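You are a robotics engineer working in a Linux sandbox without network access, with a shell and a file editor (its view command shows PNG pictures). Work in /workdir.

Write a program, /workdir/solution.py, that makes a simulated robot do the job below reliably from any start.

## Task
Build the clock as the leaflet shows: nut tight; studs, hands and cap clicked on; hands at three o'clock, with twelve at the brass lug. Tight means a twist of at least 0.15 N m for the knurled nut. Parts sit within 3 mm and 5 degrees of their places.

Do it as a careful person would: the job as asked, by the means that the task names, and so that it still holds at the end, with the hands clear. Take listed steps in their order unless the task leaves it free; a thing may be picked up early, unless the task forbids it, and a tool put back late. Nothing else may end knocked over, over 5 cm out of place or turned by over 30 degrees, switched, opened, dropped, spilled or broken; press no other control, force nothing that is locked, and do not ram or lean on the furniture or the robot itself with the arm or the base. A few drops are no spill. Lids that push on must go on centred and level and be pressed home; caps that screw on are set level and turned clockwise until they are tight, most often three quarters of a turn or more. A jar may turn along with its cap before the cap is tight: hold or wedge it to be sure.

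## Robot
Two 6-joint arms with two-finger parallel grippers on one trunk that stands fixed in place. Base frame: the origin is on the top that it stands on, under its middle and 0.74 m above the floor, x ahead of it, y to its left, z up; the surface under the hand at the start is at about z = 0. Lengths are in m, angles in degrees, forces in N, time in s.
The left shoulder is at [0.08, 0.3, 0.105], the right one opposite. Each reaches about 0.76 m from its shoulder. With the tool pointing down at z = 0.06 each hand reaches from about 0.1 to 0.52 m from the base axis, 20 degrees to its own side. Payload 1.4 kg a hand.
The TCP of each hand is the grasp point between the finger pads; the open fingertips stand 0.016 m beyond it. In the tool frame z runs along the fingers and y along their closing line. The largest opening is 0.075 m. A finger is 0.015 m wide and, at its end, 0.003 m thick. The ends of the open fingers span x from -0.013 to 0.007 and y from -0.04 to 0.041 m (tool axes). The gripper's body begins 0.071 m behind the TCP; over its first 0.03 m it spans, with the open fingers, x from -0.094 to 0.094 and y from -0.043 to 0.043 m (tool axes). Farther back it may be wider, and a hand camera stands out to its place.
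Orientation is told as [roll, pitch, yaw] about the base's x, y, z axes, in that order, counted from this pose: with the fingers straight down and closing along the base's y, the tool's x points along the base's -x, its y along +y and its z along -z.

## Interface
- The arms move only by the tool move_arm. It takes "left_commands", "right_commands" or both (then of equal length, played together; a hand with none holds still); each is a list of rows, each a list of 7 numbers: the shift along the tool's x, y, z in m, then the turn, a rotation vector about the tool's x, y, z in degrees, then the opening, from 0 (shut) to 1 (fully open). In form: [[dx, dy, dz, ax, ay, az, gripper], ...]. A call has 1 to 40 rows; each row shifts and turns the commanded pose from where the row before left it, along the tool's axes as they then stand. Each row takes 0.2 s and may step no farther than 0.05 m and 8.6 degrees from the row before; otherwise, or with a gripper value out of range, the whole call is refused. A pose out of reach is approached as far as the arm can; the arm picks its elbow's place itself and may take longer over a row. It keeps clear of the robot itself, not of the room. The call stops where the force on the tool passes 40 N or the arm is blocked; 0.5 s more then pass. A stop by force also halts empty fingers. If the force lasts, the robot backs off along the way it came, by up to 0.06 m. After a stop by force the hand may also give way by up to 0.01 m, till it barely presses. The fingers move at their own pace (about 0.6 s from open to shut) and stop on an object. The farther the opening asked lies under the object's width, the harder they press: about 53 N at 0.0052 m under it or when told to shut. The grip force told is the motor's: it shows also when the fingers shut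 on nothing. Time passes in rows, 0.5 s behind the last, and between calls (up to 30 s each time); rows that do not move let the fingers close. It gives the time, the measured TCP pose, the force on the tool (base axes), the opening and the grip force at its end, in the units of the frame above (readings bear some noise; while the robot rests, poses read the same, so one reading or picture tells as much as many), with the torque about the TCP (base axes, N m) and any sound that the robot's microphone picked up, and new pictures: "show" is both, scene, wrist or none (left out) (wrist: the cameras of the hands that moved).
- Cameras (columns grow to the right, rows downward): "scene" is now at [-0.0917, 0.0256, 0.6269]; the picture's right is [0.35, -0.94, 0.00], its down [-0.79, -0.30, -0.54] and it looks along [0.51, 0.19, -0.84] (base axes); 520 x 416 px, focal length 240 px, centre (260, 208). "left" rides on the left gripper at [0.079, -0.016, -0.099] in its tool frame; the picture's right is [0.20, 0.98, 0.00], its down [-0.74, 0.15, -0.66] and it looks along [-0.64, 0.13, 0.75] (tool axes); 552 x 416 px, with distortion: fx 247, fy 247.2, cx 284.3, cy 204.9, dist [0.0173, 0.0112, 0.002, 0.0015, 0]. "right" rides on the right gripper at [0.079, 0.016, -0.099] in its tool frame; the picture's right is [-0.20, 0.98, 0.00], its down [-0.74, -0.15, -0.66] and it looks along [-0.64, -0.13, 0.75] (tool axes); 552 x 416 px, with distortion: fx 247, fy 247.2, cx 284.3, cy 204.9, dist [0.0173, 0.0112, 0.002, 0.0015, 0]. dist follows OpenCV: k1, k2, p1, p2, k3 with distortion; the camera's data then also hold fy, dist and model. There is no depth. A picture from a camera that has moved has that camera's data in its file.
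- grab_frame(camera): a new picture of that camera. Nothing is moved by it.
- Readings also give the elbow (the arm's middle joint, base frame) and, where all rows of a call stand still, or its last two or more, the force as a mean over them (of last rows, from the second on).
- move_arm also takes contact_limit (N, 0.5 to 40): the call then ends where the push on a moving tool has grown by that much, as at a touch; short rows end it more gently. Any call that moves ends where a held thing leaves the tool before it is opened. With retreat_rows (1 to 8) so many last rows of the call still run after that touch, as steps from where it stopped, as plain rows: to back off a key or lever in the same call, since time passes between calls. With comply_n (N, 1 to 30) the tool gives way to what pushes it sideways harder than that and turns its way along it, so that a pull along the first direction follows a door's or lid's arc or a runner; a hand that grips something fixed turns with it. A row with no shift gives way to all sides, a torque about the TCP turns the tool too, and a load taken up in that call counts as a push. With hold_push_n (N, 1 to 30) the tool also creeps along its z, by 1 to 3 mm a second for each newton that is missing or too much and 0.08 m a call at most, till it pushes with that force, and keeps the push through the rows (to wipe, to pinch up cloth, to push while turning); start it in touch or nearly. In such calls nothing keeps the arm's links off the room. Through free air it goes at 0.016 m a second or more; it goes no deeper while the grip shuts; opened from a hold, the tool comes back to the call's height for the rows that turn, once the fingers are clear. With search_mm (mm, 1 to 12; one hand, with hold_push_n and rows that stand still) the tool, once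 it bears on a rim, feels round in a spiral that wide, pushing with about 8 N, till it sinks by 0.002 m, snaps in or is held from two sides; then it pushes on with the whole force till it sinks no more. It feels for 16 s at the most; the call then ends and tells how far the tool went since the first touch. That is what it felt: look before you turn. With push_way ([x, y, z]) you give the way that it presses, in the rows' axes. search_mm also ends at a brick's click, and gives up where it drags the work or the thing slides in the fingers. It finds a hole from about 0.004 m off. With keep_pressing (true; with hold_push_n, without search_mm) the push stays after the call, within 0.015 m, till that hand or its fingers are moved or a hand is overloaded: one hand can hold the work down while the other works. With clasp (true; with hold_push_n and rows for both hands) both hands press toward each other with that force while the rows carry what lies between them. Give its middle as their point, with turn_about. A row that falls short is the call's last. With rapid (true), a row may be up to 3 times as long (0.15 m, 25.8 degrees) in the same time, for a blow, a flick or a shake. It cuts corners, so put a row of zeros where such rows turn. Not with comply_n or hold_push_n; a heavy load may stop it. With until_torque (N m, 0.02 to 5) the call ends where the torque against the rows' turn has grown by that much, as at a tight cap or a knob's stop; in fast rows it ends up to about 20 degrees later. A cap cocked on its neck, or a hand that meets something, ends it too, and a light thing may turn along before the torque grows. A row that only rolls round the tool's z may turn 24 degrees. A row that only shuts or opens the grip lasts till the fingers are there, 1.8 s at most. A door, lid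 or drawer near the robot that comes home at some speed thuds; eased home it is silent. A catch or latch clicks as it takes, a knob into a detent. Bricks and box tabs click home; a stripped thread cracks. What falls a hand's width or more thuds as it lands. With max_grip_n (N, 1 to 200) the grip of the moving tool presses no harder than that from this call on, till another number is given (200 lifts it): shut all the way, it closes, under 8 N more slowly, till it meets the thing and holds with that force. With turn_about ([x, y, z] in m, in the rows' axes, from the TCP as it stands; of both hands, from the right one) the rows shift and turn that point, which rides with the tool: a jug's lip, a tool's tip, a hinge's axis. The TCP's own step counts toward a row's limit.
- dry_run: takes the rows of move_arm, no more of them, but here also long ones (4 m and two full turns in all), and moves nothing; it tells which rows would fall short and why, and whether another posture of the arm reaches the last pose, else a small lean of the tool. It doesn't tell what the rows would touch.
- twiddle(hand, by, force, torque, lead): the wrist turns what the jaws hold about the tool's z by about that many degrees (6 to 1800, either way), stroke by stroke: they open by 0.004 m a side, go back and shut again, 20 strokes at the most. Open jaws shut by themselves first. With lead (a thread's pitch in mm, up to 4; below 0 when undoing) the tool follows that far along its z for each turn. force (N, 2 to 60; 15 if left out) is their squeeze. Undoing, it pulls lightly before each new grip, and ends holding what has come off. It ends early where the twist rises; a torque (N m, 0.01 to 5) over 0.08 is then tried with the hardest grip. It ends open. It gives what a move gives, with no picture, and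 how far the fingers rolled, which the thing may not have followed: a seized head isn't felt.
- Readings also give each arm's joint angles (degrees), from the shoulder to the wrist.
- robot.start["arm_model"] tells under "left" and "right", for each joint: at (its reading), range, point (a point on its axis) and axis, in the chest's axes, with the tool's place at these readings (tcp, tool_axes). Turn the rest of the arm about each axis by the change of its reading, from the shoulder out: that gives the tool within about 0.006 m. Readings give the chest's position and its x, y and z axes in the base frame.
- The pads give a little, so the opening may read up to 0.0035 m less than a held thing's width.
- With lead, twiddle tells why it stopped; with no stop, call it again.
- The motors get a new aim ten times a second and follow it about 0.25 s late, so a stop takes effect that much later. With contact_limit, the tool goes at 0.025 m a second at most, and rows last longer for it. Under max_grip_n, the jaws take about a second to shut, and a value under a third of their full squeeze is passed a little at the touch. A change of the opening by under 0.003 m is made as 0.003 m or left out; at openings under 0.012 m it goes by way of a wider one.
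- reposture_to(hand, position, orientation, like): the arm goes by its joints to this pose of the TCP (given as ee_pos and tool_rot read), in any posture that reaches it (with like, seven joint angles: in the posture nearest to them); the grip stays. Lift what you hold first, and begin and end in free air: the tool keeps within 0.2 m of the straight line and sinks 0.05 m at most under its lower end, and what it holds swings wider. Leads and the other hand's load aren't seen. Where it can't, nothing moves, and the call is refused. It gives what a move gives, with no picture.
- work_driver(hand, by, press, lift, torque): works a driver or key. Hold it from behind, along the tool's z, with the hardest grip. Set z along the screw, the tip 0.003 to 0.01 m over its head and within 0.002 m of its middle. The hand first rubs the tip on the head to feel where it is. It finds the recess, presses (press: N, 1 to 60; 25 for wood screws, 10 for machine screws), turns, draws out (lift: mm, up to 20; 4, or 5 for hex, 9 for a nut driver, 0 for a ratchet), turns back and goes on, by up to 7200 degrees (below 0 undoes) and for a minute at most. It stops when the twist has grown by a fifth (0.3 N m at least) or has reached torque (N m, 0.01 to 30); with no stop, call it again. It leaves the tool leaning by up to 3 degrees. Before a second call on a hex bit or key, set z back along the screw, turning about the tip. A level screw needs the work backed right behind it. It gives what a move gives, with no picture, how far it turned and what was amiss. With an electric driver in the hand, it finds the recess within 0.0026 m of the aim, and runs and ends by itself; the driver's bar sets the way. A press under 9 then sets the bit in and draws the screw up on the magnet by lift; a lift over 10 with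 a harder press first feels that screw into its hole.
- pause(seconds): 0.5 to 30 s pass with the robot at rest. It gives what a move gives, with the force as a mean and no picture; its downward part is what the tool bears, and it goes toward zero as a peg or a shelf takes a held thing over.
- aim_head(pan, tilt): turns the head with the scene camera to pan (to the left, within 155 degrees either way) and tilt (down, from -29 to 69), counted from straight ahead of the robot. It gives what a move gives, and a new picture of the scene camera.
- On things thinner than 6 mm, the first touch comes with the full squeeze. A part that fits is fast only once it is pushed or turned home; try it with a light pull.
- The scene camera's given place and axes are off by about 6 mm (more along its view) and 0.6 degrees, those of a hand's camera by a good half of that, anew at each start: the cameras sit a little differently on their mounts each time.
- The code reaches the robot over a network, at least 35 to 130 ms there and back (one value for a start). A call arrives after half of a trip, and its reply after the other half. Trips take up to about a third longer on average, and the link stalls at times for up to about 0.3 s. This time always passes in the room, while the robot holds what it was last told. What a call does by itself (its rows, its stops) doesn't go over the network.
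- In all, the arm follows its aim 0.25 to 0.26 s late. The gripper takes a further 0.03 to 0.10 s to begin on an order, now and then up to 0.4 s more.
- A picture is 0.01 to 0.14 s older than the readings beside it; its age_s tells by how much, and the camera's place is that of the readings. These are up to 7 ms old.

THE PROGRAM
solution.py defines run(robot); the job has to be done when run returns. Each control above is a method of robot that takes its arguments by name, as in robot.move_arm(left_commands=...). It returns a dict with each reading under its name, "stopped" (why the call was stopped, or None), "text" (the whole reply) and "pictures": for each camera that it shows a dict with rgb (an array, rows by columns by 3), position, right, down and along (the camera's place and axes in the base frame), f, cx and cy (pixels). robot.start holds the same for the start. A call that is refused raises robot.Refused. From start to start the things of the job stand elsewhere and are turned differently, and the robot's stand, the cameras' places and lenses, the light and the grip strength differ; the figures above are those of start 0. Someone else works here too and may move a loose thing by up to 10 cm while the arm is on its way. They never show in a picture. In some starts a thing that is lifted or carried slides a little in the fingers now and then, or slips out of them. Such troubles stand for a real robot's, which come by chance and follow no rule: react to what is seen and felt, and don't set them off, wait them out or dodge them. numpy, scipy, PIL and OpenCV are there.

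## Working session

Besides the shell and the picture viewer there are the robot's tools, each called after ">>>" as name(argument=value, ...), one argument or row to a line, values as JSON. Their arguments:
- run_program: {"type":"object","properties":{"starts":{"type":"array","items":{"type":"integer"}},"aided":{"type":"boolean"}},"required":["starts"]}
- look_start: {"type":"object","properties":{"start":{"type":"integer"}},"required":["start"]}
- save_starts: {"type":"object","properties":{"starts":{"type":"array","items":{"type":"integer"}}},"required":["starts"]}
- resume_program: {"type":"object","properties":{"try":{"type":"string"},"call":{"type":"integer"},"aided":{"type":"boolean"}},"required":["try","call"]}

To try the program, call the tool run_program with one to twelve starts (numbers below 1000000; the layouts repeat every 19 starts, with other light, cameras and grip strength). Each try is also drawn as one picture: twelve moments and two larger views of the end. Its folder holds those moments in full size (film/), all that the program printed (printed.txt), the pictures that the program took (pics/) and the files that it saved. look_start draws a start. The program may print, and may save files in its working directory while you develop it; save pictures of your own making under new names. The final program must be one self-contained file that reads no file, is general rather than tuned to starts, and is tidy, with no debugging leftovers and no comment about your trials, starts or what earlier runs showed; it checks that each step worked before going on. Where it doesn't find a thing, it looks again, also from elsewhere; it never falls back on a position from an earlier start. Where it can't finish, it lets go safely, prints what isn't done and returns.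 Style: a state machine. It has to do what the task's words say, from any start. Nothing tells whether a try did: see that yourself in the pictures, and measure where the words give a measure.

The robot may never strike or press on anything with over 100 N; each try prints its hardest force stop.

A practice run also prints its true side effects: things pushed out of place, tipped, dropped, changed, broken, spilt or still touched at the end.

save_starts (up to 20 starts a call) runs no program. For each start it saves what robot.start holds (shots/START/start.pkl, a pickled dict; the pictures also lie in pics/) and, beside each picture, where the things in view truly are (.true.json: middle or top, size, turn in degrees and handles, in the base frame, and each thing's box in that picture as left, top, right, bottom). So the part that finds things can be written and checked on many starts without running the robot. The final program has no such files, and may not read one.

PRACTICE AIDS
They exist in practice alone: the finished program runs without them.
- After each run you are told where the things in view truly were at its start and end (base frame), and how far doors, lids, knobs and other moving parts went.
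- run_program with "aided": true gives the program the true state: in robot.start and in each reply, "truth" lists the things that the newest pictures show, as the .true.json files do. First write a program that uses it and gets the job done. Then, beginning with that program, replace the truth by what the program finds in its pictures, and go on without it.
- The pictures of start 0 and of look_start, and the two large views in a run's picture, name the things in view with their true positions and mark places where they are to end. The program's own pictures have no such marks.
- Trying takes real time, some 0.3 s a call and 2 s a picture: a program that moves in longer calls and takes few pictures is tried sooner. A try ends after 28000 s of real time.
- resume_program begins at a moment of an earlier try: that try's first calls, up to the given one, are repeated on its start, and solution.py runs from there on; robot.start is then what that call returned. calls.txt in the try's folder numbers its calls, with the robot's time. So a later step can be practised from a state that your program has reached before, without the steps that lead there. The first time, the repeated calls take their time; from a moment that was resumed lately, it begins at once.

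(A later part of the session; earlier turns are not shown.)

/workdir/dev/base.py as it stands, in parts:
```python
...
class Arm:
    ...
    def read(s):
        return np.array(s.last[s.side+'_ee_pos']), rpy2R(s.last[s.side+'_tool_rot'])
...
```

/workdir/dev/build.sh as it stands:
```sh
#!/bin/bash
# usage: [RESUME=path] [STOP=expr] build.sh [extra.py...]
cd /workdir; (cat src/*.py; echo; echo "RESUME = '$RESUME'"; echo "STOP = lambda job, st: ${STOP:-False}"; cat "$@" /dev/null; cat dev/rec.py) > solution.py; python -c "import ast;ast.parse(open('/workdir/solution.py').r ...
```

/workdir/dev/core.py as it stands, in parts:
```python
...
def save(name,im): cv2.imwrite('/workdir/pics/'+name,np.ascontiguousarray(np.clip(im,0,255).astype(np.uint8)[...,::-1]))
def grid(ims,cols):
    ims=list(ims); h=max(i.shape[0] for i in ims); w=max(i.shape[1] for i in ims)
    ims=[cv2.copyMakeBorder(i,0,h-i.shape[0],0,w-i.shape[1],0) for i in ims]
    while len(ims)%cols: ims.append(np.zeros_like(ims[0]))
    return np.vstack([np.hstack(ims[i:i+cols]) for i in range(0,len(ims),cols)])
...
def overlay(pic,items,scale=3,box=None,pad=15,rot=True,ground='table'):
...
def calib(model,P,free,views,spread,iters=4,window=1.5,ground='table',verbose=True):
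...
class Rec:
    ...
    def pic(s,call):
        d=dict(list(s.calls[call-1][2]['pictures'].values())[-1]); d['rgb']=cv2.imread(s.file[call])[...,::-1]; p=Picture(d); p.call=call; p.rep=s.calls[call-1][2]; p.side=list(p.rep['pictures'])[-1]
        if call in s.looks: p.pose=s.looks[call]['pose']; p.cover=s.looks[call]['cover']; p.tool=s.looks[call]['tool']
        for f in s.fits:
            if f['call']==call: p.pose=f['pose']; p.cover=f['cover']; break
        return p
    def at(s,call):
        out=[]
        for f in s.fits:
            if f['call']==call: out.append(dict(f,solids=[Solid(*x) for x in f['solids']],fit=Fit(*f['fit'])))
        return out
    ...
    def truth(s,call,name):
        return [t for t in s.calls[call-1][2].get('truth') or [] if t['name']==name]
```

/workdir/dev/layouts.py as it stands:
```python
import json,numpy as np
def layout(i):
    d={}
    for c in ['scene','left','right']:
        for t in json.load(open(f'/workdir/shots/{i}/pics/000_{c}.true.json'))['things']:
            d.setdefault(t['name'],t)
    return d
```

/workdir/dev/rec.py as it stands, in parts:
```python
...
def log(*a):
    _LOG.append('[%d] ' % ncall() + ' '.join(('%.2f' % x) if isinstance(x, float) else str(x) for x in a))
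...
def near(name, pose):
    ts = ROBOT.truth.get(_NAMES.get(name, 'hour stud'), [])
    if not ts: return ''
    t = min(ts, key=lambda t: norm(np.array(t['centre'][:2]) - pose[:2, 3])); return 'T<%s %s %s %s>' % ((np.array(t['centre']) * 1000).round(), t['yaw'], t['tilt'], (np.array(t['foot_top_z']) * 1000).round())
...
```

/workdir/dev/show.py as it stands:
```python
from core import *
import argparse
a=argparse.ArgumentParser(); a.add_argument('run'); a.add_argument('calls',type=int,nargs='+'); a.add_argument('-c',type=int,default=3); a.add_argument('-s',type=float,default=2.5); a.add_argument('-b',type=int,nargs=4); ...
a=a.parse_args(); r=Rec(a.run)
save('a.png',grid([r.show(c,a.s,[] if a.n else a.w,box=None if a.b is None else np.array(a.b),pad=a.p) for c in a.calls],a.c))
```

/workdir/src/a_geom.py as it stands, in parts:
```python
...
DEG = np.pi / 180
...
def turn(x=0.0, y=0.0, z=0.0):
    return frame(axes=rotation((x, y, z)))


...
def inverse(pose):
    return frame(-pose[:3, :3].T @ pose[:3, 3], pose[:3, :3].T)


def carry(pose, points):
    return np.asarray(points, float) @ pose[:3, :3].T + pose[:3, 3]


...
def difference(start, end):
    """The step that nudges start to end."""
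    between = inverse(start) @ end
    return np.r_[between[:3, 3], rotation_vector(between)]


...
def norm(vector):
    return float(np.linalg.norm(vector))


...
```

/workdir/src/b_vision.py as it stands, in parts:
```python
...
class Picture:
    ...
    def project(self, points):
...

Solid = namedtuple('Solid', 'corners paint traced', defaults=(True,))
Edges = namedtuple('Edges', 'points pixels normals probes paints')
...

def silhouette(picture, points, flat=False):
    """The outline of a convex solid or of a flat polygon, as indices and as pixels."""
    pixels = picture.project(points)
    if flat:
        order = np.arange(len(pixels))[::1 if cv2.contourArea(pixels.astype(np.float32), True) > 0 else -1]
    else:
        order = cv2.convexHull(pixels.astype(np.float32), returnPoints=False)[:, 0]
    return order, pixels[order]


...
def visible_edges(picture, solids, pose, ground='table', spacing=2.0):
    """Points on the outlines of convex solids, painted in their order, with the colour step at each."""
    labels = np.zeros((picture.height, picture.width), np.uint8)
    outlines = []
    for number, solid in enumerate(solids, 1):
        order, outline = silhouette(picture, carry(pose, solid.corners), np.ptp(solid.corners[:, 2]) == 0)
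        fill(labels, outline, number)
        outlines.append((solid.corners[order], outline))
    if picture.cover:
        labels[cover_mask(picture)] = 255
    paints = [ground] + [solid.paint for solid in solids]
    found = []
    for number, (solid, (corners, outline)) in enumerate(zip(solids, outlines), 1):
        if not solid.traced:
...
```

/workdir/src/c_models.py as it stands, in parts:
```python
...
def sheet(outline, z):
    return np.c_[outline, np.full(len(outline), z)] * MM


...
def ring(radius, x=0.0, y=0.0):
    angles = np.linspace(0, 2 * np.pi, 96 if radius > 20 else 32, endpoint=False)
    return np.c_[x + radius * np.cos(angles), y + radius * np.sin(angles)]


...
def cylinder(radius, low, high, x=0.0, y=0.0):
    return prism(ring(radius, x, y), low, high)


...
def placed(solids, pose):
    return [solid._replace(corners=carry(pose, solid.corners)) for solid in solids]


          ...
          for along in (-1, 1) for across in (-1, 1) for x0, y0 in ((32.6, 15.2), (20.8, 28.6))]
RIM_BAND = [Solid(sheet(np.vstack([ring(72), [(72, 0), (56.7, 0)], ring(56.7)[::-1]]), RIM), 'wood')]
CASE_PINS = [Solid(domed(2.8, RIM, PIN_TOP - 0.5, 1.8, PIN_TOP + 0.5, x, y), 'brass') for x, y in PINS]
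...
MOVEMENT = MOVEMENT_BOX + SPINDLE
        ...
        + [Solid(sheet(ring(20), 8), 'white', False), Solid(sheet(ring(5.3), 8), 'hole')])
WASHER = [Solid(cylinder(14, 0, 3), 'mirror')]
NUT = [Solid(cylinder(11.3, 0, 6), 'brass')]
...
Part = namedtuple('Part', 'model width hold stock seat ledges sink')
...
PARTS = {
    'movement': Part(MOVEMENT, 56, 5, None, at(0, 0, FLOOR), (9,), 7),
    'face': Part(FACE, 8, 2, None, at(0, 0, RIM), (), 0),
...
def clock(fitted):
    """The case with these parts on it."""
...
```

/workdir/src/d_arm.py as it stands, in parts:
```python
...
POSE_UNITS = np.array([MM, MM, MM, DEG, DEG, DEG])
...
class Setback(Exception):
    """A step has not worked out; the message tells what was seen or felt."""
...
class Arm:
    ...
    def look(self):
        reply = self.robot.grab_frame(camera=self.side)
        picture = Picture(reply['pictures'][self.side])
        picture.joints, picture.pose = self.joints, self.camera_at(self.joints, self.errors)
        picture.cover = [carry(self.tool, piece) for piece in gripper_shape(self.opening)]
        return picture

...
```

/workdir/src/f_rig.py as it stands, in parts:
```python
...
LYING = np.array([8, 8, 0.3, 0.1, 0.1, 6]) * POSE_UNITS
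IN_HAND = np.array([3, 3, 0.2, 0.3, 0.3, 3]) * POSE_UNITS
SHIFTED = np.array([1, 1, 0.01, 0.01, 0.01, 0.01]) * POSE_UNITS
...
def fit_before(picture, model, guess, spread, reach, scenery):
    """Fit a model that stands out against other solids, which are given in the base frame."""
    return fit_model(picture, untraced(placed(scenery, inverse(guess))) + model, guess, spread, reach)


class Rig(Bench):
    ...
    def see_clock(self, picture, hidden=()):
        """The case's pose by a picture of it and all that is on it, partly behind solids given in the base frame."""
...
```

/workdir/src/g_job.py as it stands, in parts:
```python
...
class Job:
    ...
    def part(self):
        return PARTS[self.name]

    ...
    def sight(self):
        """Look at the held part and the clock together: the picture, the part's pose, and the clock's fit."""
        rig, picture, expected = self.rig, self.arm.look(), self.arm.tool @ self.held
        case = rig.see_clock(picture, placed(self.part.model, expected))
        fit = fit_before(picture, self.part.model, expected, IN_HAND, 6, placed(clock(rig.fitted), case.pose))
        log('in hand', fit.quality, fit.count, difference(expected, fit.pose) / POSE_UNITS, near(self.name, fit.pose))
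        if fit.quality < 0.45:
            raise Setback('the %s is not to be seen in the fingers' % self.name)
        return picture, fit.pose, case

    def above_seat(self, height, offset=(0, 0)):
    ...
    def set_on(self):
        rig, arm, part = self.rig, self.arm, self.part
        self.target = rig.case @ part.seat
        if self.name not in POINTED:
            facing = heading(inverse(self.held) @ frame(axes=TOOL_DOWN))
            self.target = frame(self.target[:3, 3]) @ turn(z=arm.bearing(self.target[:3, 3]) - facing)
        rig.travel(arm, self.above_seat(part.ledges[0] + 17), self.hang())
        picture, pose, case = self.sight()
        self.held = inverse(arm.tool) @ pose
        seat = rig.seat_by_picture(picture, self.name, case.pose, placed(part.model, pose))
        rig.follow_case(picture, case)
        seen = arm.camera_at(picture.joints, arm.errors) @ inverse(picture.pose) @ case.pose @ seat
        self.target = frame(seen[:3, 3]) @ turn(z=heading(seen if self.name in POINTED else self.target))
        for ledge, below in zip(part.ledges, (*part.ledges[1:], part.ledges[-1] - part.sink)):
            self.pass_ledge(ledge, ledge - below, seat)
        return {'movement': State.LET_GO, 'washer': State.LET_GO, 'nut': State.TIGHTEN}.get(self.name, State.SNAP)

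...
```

```bash
cd /workdir/dev && python show.py 020 50 53 -c 2 -s 2 -b 100 60 480 416 && python - <<'E'
from core import *
r=Rec('020')
for c in range(49,54):
    n,kw,rep=r.calls[c-1]; print(c,n,len(kw.get('left_commands',[])),rep.get('left_opening'),rep.get('left_finger_force'),rep.get('left_force'),rep.get('left_ee_pos'),[ (t['centre'],t['tilt']) for t in r.truth(c,'clock movement')])
print(r.calls[51][2]['text'])
E
```

```text
49 move_arm 3 0.0551 53.6 [0.7, -0.6, -0.1] [0.1854, 0.112, 0.0218] [([0.188, 0.121, 0.027], 0)]
50 grab_frame 0 None None None None [([0.188, 0.121, 0.027], 0)]
51 move_arm 3 0.0551 53.5 [-1.1, 0.4, -0.9] [0.1839, 0.1143, 0.0383] [([0.186, 0.122, 0.04], 3)]
52 move_arm 23 0.0551 52.9 [-0.2, 0.6, -0.5] [0.332, 0.1443, 0.0577] [([0.33, 0.15, 0.056], 8)]
53 grab_frame 0 None None None None [([0.33, 0.15, 0.056], 8)]
time_s: 101.5
left_ee_pos: [0.332, 0.1443, 0.0577]
left_tool_rot: [-2.2, -2.5, 2.6]
left_force: [-0.2, 0.6, -0.5]
left_ft_torque: [-0.03, -0.01, -0.02]
left_opening: 0.0551
left_finger_force: 52.9
left_joint angles: [25.6, 16.0, 0.0, 101.4, 59.5, 89.2, 28.2]
left_elbow: [0.144, 0.2602, 0.359]
right_ee_pos: [0.2786, -0.3166, 0.1441]
right_tool_rot: [0.3, 1.9, -4.3]
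right_force: [0.9, -0.1, 0.3]
right_ft_torque: [-0.01, 0.02, -0.02]
right_opening: 0.0749
right_finger_force: 0.2
right_joint angles: [-4.5, -0.1, 0.0, 100.7, 81.3, 89.7, -0.2]
right_elbow: [0.079, -0.3019, 0.369]
left joints allow a turn about the tool's z of: [150.0, -90.0]
chest position: [0.0, 0.0, 0.105]
chest axes: [[1.0, 0.0, 0.0], [0.0, 1.0, 0.0], [0.0, 0.0, 1.0]]
head pan, tilt: [10.0, 58.0]
```

View /workdir/pics/a.png

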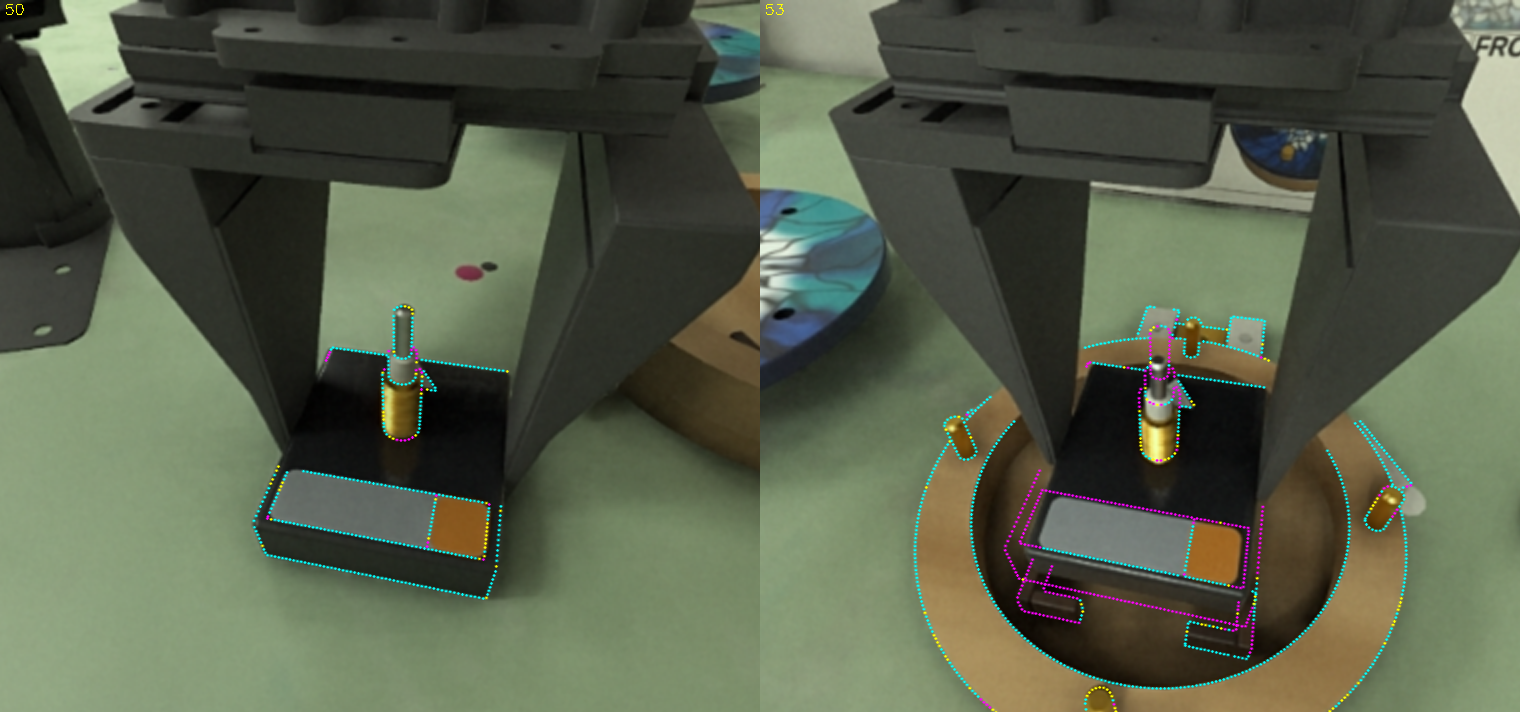

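```bash
cd /workdir && python - <<'E'
def sub(f,*pairs):
    s=open(f).read()
    for a,b in zip(pairs[::2],pairs[1::2]):
        assert a in s,(f,a); s=s.replace(a,b)
    open(f,'w').write(s)
sub('src/b_vision.py',"'corners paint traced', defaults=(True,))","'corners paint traced convex', defaults=(True, True))",
 "def silhouette(picture, points, flat=False):","def silhouette(picture, points, convex=True):",
 """    if flat:
        order = np.arange(len(pixels))[::1 if cv2.contourArea(pixels.astype(np.float32), True) > 0 else -1]
    else:
        order = cv2.convexHull(pixels.astype(np.float32), returnPoints=False)[:, 0]
""","""    if convex:
        order = cv2.convexHull(pixels.astype(np.float32), returnPoints=False)[:, 0]
    else:
        order = np.arange(len(pixels))[::1 if cv2.contourArea(pixels.astype(np.float32), True) > 0 else -1]
""","np.ptp(solid.corners[:, 2]) == 0)","solid.convex)")
sub('src/c_models.py',"RIM), 'wood')]","RIM), 'wood', convex=False)]","Part(MOVEMENT, 56, 5,","Part(MOVEMENT, 56, 3,")
sub('src/f_rig.py',"IN_HAND = np.array([3, 3, 0.2, 0.3, 0.3, 3]) * POSE_UNITS","SLIPPED = np.array([4, 0.7, 4, 0.5, 6, 1.5]) * POSE_UNITS")
sub('src/g_job.py',"""        rig, picture, expected = self.rig, self.arm.look(), self.arm.tool @ self.held
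        case = rig.see_clock(picture, placed(self.part.model, expected))
        fit = fit_before(picture, self.part.model, expected, IN_HAND, 6, placed(clock(rig.fitted), case.pose))
        log('in hand', fit.quality, fit.count, difference(expected, fit.pose) / POSE_UNITS, near(self.name, fit.pose))
        if fit.quality < 0.45:
            raise Setback('the %s is not to be seen in the fingers' % self.name)
        return picture, fit.pose, case
""","""        picture = self.arm.look()
        case = self.rig.see_clock(picture, placed(self.part.model, self.arm.tool @ self.held))
        self.check_hold(picture, placed(clock(self.rig.fitted), case.pose))
        return picture, self.arm.tool @ self.held, case

    def check_hold(self, picture, scenery):
        \"\"\"See whether the part has slid in the fingers, and if so, where to.\"\"\"
        tool, model = self.arm.tool, placed(self.part.model, self.held)
        fits = [fit_before(picture, model, tool @ turn(y=pitch * DEG), SLIPPED, 12, scenery) for pitch in (0, -7, 7)]
        fit = max(fits, key=lambda each: each.quality + 0.05 * (each is fits[0]))
        corners = np.vstack([solid.corners for solid in model])
        moved = np.linalg.norm(picture.project(carry(fit.pose, corners)) - picture.project(carry(tool, corners)), axis=1)
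        log('in hand', fit.quality, fit.count, 'px', moved.mean(), difference(tool, fit.pose) / POSE_UNITS, near(self.name, fit.pose @ self.held))
        if fit.quality < 0.45:
            raise Setback('the %s is not to be seen in the fingers' % self.name)
        if moved.mean() > 1.3:
            self.held = inverse(tool) @ fit.pose @ self.held
""","""        self.held = inverse(arm.tool) @ pose
        seat =""","        seat =")
E
RESUME=/workdir/runs/020_start11/ck_51_SET_ON.pkl dev/build.sh; ls runs/020_start11
```

```text
calls.txt
ck_0_SURVEY.pkl
ck_26_CHOOSE.pkl
ck_26_FIND.pkl
ck_28_PICK.pkl
ck_36_HAND_OVER.pkl
ck_3_CALIBRATE.pkl
ck_41_PICK.pkl
ck_51_SET_ON.pkl
ck_53_RECOVER.pkl
film
film.png
log.txt
pics
printed.txt
rec.pkl
solution.py
```

>>> resume_program(
  try="020_start11",
  call=51,
  aided=true,
)

```text
start 11: the program ran to its end; ended at 184 s after 60 calls; force stops 0; side effects: clock washer is still touched; picture: runs/021_start11/film.png
truly, at the start (base frame, m): clock movement middle [0.5, 0.004, 0.027], turned 25.0 degrees; poured clock face middle [0.387, 0.367, 0.034], turned -99.0 degrees; washer middle [0.354, -0.009, 0.018], turned -71.0 degrees; hour hand middle [0.318, -0.029, 0.019], turned -71.0 degrees; minute hand middle [0.308, -0.12, 0.019], turned 19.0 degrees; centre cap middle [0.393, -0.122, 0.021], turned -71.0 degrees; drying puck middle [0.387, 0.367, 0.015], turned -119.0 degrees; clock case middle [0.357, 0.15, 0.021], turned -90.0 degrees; long frame rail middle [0.332, 0.505, 0.011], turned 0.0 degrees; peg board middle [0.318, -0.085, 0.01], turned -71.0 degrees; short frame rail middle [0.332, 0.554, 0.011], turned 0.0 degrees; long frame rail middle [0.332, 0.603, 0.011], turned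 0.0 degrees; clock leaflet middle [0.67, 0.08, 0.133], turned -93.0 degrees; short frame rail middle [0.332, 0.652, 0.011], turned 0.0 degrees
truly, at the end (base frame, m): poured clock face middle [0.337, 0.15, 0.03], turned -90.0 degrees; washer middle [0.354, -0.008, 0.018], turned -70.0 degrees; knurled nut middle [0.373, -0.065, 0.019], turned -71.0 degrees; hour stud middle [0.238, -0.043, 0.022], turned -71.0 degrees; hour stud middle [0.253, -0.084, 0.022], turned -71.0 degrees; hour stud middle [0.267, -0.126, 0.022], turned -71.0 degrees; hour stud middle [0.282, -0.167, 0.022], turned -71.0 degrees; hour hand middle [0.318, -0.029, 0.019], turned -71.0 degrees; minute hand middle [0.308, -0.12, 0.019], turned 19.0 degrees; centre cap middle [0.393, -0.122, 0.021], turned -71.0 degrees; peg board middle [0.318, -0.085, 0.01], turned -71.0 degrees; clock case middle [0.357, 0.15, 0.021], turned -90.0 degrees; clock leaflet middle [0.67, 0.08, 0.133], turned -93.0 degrees; drying puck middle [0.387, 0.367, 0.015], turned -119.0 degrees
```

```bash
cd /workdir && grep -v settle runs/021_start11/log.txt | cut -c1-250
```

```text
[51] ===== SET_ON movement t=96
[51] travel left via 0 room 0.00 height 62.26
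[53] clock 0.81 [ 0.38  0.47 -0.3   0.21  0.05  0.13] T<[357. 150.  21.] -90.0 0 [ 0. 41.]>
[53] in hand 0.87 384 px 17.92 [ 1.08  0.05  9.38 -0.19 -7.54 -0.03] T<[330. 150.  55.] -90.0 8 [24. 86.]>
[53] mark left case 0.81 [ 0.38  0.47 -0.3   0.21  0.05  0.13]
[53]    taken True [336.5 151.7   0. ] [0.  0.  0.4] T<[357. 150.  21.] -90.0 0 [ 0. 41.]>
[58]   above 9 11.96 [-0.2   0.17]
[59]   down 9 7.70 [ 0.99 -0.44] [0.5, 0.3, 3.0]
[60] clock 0.85 [-0.96 -0.51 -0.36  0.16  0.21 -0.11] T<[357. 150.  21.] -90.0 0 [ 0. 41.]>
[60] in hand 0.87 385 px 0.09 [-0.    0.03  0.05  0.05  0.03  0.01] T<[334. 150.  45.] -90.0 1 [18. 72.]>
[60]   caught [ 1.34 -0.03] dz 1.18
[63]   above 9 11.46 [-1.34 -0.01]
[64]   down 9 5.00 [-1.15  0.14] [0.4, -0.7, -0.2]
[64] ===== LET_GO movement t=112
[65]   seated 0.41
[68] ===== INSPECT movement t=116
[70] clock 0.84 [-1.    0.18  0.18  0.18  0.19  0.01] T<[357. 150.  21.] -90.0 0 [ 0. 41.]>
[70] inspect movement 0.91 [ 0.19  0.11 -0.18 -0.01  0.01  0.04] T<[333. 150.  37.] -90.0 0 [10. 63.]>
[70] ===== CHOOSE movement t=118
[70] ===== FIND face t=118
[70] travel left via 0 room 0.00 height 81.00
[72] face 0.99 0.90 0.98 [385.6 371.1  29.6] [ 0.1 -0.  -8.9] T<[387. 367.  34.] -99.0 0 [30. 38.]>
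[72] find face 0.98 [385.6 371.1  29.6] [ 0.1 -0.  -8.9] T<[387. 367.  34.] -99.0 0 [30. 38.]>
[72] ===== LIFT_FACE face t=121
[72] face plans [(2, 'right', 1, 24, 14, 33), (10, 'right', 1, 28, 19, 37), (10, 'right', 1, 28, 14, 37), (11, 'right', -1, 40, 19, 49)]
[72] travel left via 0 room 0.00 height 55.00
[73] travel right via 0 room 0.00 height 88.00
[75] face by holder 0.96 271 [-0.65 -4.76  1.91  0.25  0.39 -0.79]
[77] at rim [ 1.22  0.56 -2.44 -0.03  0.1   0.4 ]
[79] lifted right tip [326.6 339.7  91.5] F [-0.7, 0.9, -1.4] T [0.0, 0.08, -0.02] open 7.3 53.70
[79] ===== LAY_FACE face t=142
[79] travel right via 0 room 0.00 height 121.00
[80] travel left via 0 room 0.00 height 156.00
[82] face 0.89 0.74 0.90 [342.3 153.5  91.9] [-4.8  6.9 -0.4] T<[342. 154.  96.] -90.0 8 [ 75. 118.]>
[82] face held [ 6.81  1.44 -0.52 -0.23 -0.57 -0.52] [ 5.8  1.8 91.9] [-4.8  6.9 -0.7]
[86] face 0.89 1.00 0.90 [337.4 151.2  73. ] [-4.9  7.6 -0.1] T<[337. 151.  78.] -90.0 9 [ 55. 100.]>
[86] face held [ 0.42  0.15  0.3  -0.11  0.07  0.03] [ 0.9 -0.5 73. ] [-4.9  7.6 -0.5]
[89] face 0.89 1.00 0.90 [337.6 151.5  66.4] [-4.9  7.6 -0.1] T<[338. 152.  71.] -90.0 9 [49. 93.]>
[89] face held [ 0.64 -0.35 -0.03  0.05 -0.01 -0.04] [ 1.  -0.2 66.4] [-4.9  7.6 -0.5]
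[92] face 0.89 1.00 0.90 [337.5 151.3  60.2] [-4.9  7.7 -0.1] T<[337. 151.  65.] -90.0 9 [42. 87.]>
[92] face held [ 0.42 -0.31  0.12  0.07  0.03 -0.03] [ 0.9 -0.4 60.2] [-4.9  7.7 -0.5]
[97] face 0.88 1.00 0.89 [336.4 151.4  55.4] [-4.9  7.7  0. ] T<[336. 152.  60.] -90.0 9 [37. 83.]>
[97] face held [ 0.48 -0.23 -0.12 -0.06  0.03 -0.08] [-0.1 -0.3 55.4] [-4.9  7.7 -0.4]
[98] laid [-0.4  0.4 50. ] [-4.6  7.6 -0.2]
[101] travel right via 0 room 0.00 height 58.00
[102] ===== TURN_FACE face t=174
[102] travel left via 0 room 0.00 height 81.00
[104] face 0.94 0.83 0.93 [337.  150.   24.7] [0.1 0.1 0.7] T<[337. 150.  30.] -90.0 0 [26. 34.]>
[104] face lies [ 0.4 -1.7 24.7] [0.1 0.1 0.4]
[104] ===== CHOOSE face t=176
[104] ===== PICK washer t=176
[104] travel left via 0 room 0.00 height 81.00
[106] see washer 0.98 65 [-0.19  0.37 -0.07 -0.    0.   -0.3 ] T<[354.  -9.  18.] -71.0 0 [16. 19.]>
[110] grip left tip [354.4  -8.1  15.1] F [-0.1, 0.0, 0.5] T [-0.03, -0.02, -0.01] open 25.0 54.60
[111] see washer 0.55 42 [ 0.09  1.23 -0.   -0.    0.   -0.62] T<[354.  -8.  18.] -70.0 0 [16. 19.]>
[111] SETBACK washer the washer does not sit right in the fingers
[111] ===== RECOVER washer t=184
```

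```bash
cd /workdir/dev && python show.py 021 106 111 -c 2 -s 6 -b 200 130 330 260
```

```text
(no output)
```

View /workdir/pics/a.png

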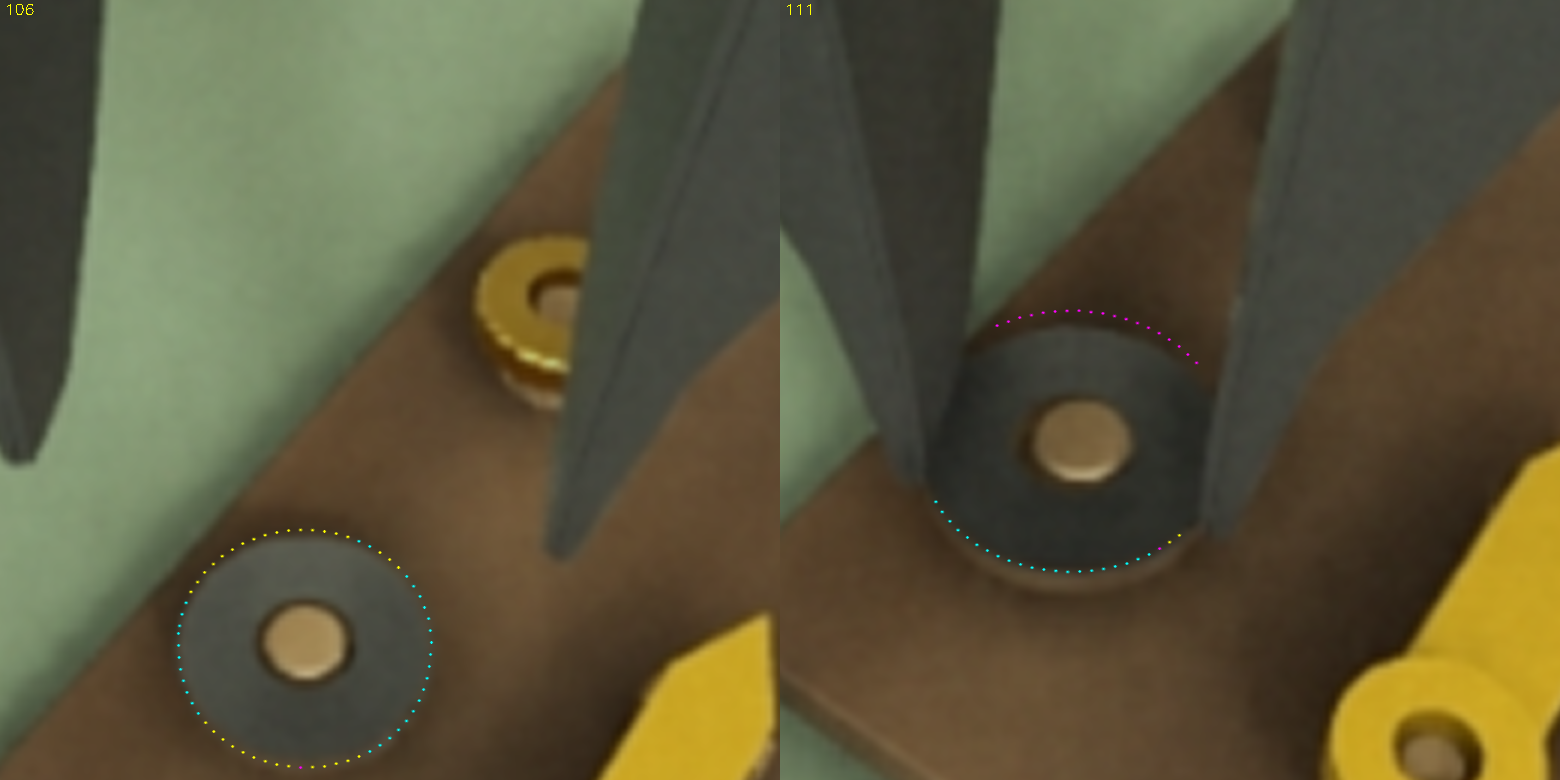

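```bash
cd /workdir/dev && cat > t20.py <<'E'
from core import *
r=Rec('021'); views=[]
for c in (106,111):
    f=r.at(c)[-1]; views.append([r.pic(c),f['fit'].pose,f['guess']])
r2=Rec('012')
for f in r2.fits:
    S=[Solid(*x) for x in f['solids']]
    if len(S)==1 and abs(np.abs(S[0].corners[:,0]).max()-.014)<1e-4 and f['k'].get('ground')=='board':
        print(f['call'],f['fit'][1]); views.append([r2.pic(f['call']),f['fit'][0],f['guess']])
def model(P,p): return [Solid(cylinder(P['r'],P['lo'],P['hi']),'mirror')]
P=calib(model,dict(r=13.5,lo=.5,hi=2.5),['r','lo'],views,LYING,iters=8,ground='board')
save('a.png',grid([overlay(v[0],[(model(P,0),v[1])],6,ground='board') for v in views],3))
E
python t20.py; grep -A12 '"washer"' ../shots/11/pics/000_scene.true.json | tr -d '\n ' | cut -c1-300; python - <<'E'
from layouts import layout
d=layout(11)
for k in ('washer','knurled nut','hour stud','centre cap','hour hand','minute hand'): print({a:b for a,b in d[k].items() if a not in('box',)})
E
```

```text
q 0.944 0.89 {'r': 14.09, 'lo': 2.0}
q 1.0 1.0 {'r': 14.02, 'lo': 2.85}
{"time_s":0.0,"things":[{"name":"clockmovement","centre":[0.5,0.004,0.027],"size":[0.056,0.064,0.053],"yaw":25.0,"tilt":0,"foot_top_z":[0.0,0.053],"box":[291,179,310,193]},{"name":"pouredclockface","centre":[0.387,0.367,0.034],"size":[0.17,0.17,0.008],"yaw":-99.0,"tilt":0,"foot_top_z":[0.03,0.038],"
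{'name': 'washer', 'centre': [0.354, -0.009, 0.018], 'size': [0.028, 0.028, 0.003], 'yaw': -71.0, 'tilt': 0, 'foot_top_z': [0.016, 0.019]}Traceback (most recent call last):
  File "<stdin>", line 3, in <module>
KeyError: 'knurled nut'
```

View /workdir/pics/a.png

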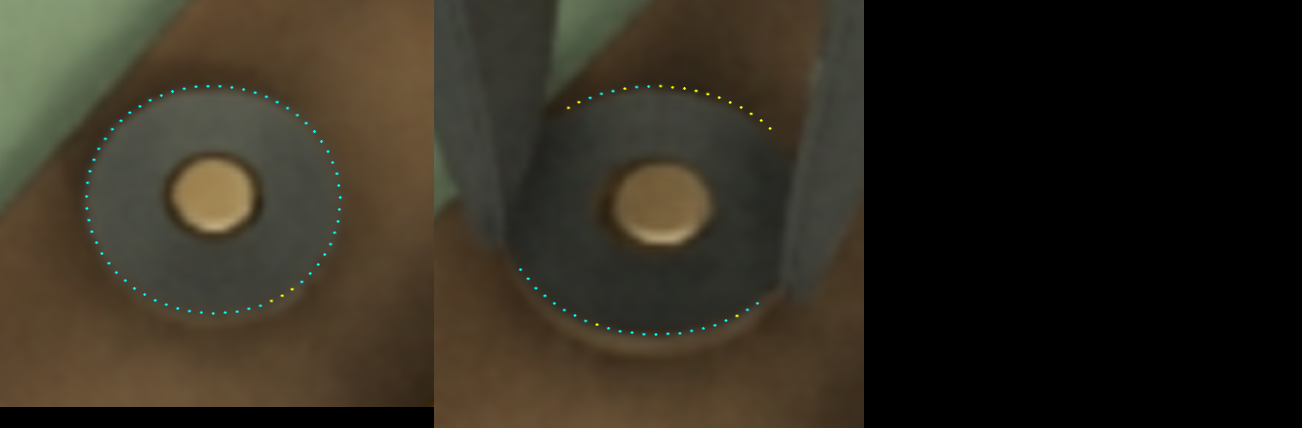

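```bash
cd /workdir && cat > dev/sub.py <<'E'
def sub(f,*pairs):
    f='/workdir/'+f; s=open(f).read()
    for a,b in zip(pairs[::2],pairs[1::2]):
        assert s.count(a)==1,(f,s.count(a),a); s=s.replace(a,b)
    open(f,'w').write(s)
def between(f,a,b,new):
    f='/workdir/'+f; s=open(f).read(); i=s.index(a); j=s.index(b,i) if b else len(s); open(f,'w').write(s[:i]+new+s[j:])
E
cd dev && python - <<'E'
from sub import *
sub('src/c_models.py',"WASHER = [Solid(cylinder(14, 0, 3), 'mirror')]","WASHER = [Solid(sheet(ring(13.8), 3), 'mirror')]")
E
cd ..; RESUME=/workdir/runs/021_start11/ck_104_PICK.pkl dev/build.sh
```

```text
(no output)
```

>>> resume_program(
  try="021_start11",
  call=104,
  aided=true,
)

```text
start 11: the program ran to its end; ended at 189 s after 12 calls; force stops 0; side effects: clock washer is still touched; picture: runs/022_start11/film.png
truly, at the start (base frame, m): clock movement middle [0.5, 0.004, 0.027], turned 25.0 degrees; poured clock face middle [0.387, 0.367, 0.034], turned -99.0 degrees; washer middle [0.354, -0.009, 0.018], turned -71.0 degrees; hour hand middle [0.318, -0.029, 0.019], turned -71.0 degrees; minute hand middle [0.308, -0.12, 0.019], turned 19.0 degrees; centre cap middle [0.393, -0.122, 0.021], turned -71.0 degrees; drying puck middle [0.387, 0.367, 0.015], turned -119.0 degrees; clock case middle [0.357, 0.15, 0.021], turned -90.0 degrees; long frame rail middle [0.332, 0.505, 0.011], turned 0.0 degrees; peg board middle [0.318, -0.085, 0.01], turned -71.0 degrees; short frame rail middle [0.332, 0.554, 0.011], turned 0.0 degrees; long frame rail middle [0.332, 0.603, 0.011], turned 0.0 degrees; clock leaflet middle [0.67, 0.08, 0.133], turned -93.0 degrees; short frame rail middle [0.332, 0.652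, 0.011], turned 0.0 degrees
truly, at the end (base frame, m): clock movement middle [0.333, 0.152, 0.041], turned -90.0 degrees; poured clock face middle [0.319, 0.218, 0.04], turned -87.0 degrees; washer middle [0.338, 0.15, 0.081], turned -53.0 degrees; knurled nut middle [0.373, -0.065, 0.019], turned -71.0 degrees; hour stud middle [0.267, -0.126, 0.022], turned -71.0 degrees; hour stud middle [0.282, -0.167, 0.022], turned -71.0 degrees; hour hand middle [0.318, -0.029, 0.019], turned -71.0 degrees; minute hand middle [0.308, -0.12, 0.019], turned 19.0 degrees; centre cap middle [0.393, -0.122, 0.021], turned -71.0 degrees; clock case middle [0.357, 0.15, 0.021], turned -90.0 degrees; drying puck middle [0.387, 0.367, 0.015], turned -119.0 degrees; peg board middle [0.318, -0.085, 0.01], turned -71.0 degrees; clock leaflet middle [0.67, 0.08, 0.133], turned -93.0 degrees; long frame rail middle [0.332, 0.505, 0.011], turned 0.0 degrees; short frame rail middle [0.332, 0.554, 0.011], turned 0.0 degrees
```

```bash
cd /workdir; dev/build.sh
```

```text
(no output)
```

>>> run_program(
  starts=[15,0],
  aided=true,
)

```text
start 15: the program ran to its end; ended at 600 s after 381 calls; force stops 0; side effects: none; picture: runs/023_start15/film.png
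truly, at the start (base frame, m): clock movement middle [0.163, -0.226, 0.027], turned 16.0 degrees; poured clock face middle [0.283, 0.364, 0.034], turned -103.0 degrees; washer middle [0.329, -0.009, 0.018], turned -102.0 degrees; knurled nut middle [0.317, -0.068, 0.019], turned -102.0 degrees; hour hand middle [0.289, -0.008, 0.019], turned -102.0 degrees; minute hand middle [0.233, -0.081, 0.019], turned -12.0 degrees; clock case middle [0.307, 0.15, 0.021], turned -90.0 degrees; long frame rail middle [0.282, 0.505, 0.011], turned 0.0 degrees; clock leaflet middle [0.563, 0.092, 0.133], turned -81.0 degrees; short frame rail middle [0.282, 0.554, 0.011], turned 0.0 degrees; peg board middle [0.26, -0.056, 0.01], turned -102.0 degrees; long frame rail middle [0.282, 0.603, 0.011], turned 0.0 degrees; short frame rail middle [0.282, 0.652, 0.011], turned 0.0 degrees
truly, at the end (base frame, m): clock movement middle [0.284, 0.151, 0.037], turned -91.0 degrees; poured clock face middle [0.289, 0.151, 0.03], turned -91.0 degrees; washer middle [0.289, 0.15, 0.035], turned -151.0 degrees; knurled nut middle [0.288, 0.151, 0.04], turned -64.0 degrees; hour stud middle [0.288, 0.087, 0.04], turned -79.0 degrees; hour stud middle [0.224, 0.152, 0.04], turned -73.0 degrees; hour stud middle [0.289, 0.215, 0.04], turned -49.0 degrees; hour hand middle [0.131, 0.118, 0.003], turned -83.0 degrees; clock case middle [0.308, 0.15, 0.021], turned -91.0 degrees; long frame rail middle [0.282, 0.505, 0.011], turned 0.0 degrees; short frame rail middle [0.282, 0.554, 0.011], turned 0.0 degrees; long frame rail middle [0.282, 0.603, 0.011], turned 0.0 degrees; short frame rail middle [0.282, 0.652, 0.011], turned 0.0 degrees; peg board middle [0.26, -0.056, 0.01], turned -101.0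 degrees; drying puck middle [0.284, 0.359, 0.015], turned -123.0 degrees; back board middle [0.282, 0.83, 0.016], turned -90.0 degrees

start 0: the program ran to its end; ended at 184 s after 133 calls; force stops 0; side effects: clock works is still touched; picture: runs/023_start0/film.png
truly, at the start (base frame, m): clock movement middle [0.394, -0.02, 0.027], turned 31.0 degrees; poured clock face middle [0.239, 0.381, 0.034], turned -89.0 degrees; washer middle [0.23, -0.026, 0.018], turned -65.0 degrees; knurled nut middle [0.255, -0.08, 0.019], turned -65.0 degrees; hour stud middle [0.119, -0.072, 0.022], turned -65.0 degrees; hour stud middle [0.137, -0.111, 0.022], turned -65.0 degrees; hour stud middle [0.156, -0.151, 0.022], turned -65.0 degrees; hour stud middle [0.175, -0.191, 0.022], turned -65.0 degrees; hour hand middle [0.197, -0.049, 0.019], turned -65.0 degrees; minute hand middle [0.196, -0.141, 0.019], turned 25.0 degrees; clock case middle [0.307, 0.15, 0.021], turned -90.0 degrees; clock leaflet middle [0.614, 0.157, 0.133], turned -88.0 degrees; long frame rail middle [0.282, 0.505, 0.011], turned 0.0 degrees; peg board middle [0.202, -0.105, 0.01], turned -65.0 degrees; short frame rail middle [0.282, 0.554, 0.011], turned 0.0 degrees; long frame rail middle [0.282, 0.603, 0.011], turned 0.0 degrees
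truly, at the end (base frame, m): clock movement middle [0.283, 0.152, 0.046], turned -90.0 degrees; poured clock face middle [0.239, 0.381, 0.034], turned -89.0 degrees; washer middle [0.23, -0.026, 0.018], turned -65.0 degrees; knurled nut middle [0.255, -0.08, 0.019], turned -65.0 degrees; hour stud middle [0.119, -0.072, 0.022], turned -65.0 degrees; hour stud middle [0.137, -0.111, 0.022], turned -65.0 degrees; hour stud middle [0.175, -0.191, 0.022], turned -65.0 degrees; hour hand middle [0.197, -0.049, 0.019], turned -65.0 degrees; minute hand middle [0.196, -0.141, 0.019], turned 25.0 degrees; centre cap middle [0.281, -0.135, 0.021], turned -65.0 degrees; clock case middle [0.307, 0.15, 0.021], turned -90.0 degrees; peg board middle [0.202, -0.105, 0.01], turned -65.0 degrees; clock leaflet middle [0.614, 0.157, 0.133], turned -88.0 degrees; long frame rail middle [0.282, 0.505, 0.011], turned 0.0 degrees; short frame rail middle [0.282, 0.554, 0.011], turned 0.0 degrees
```

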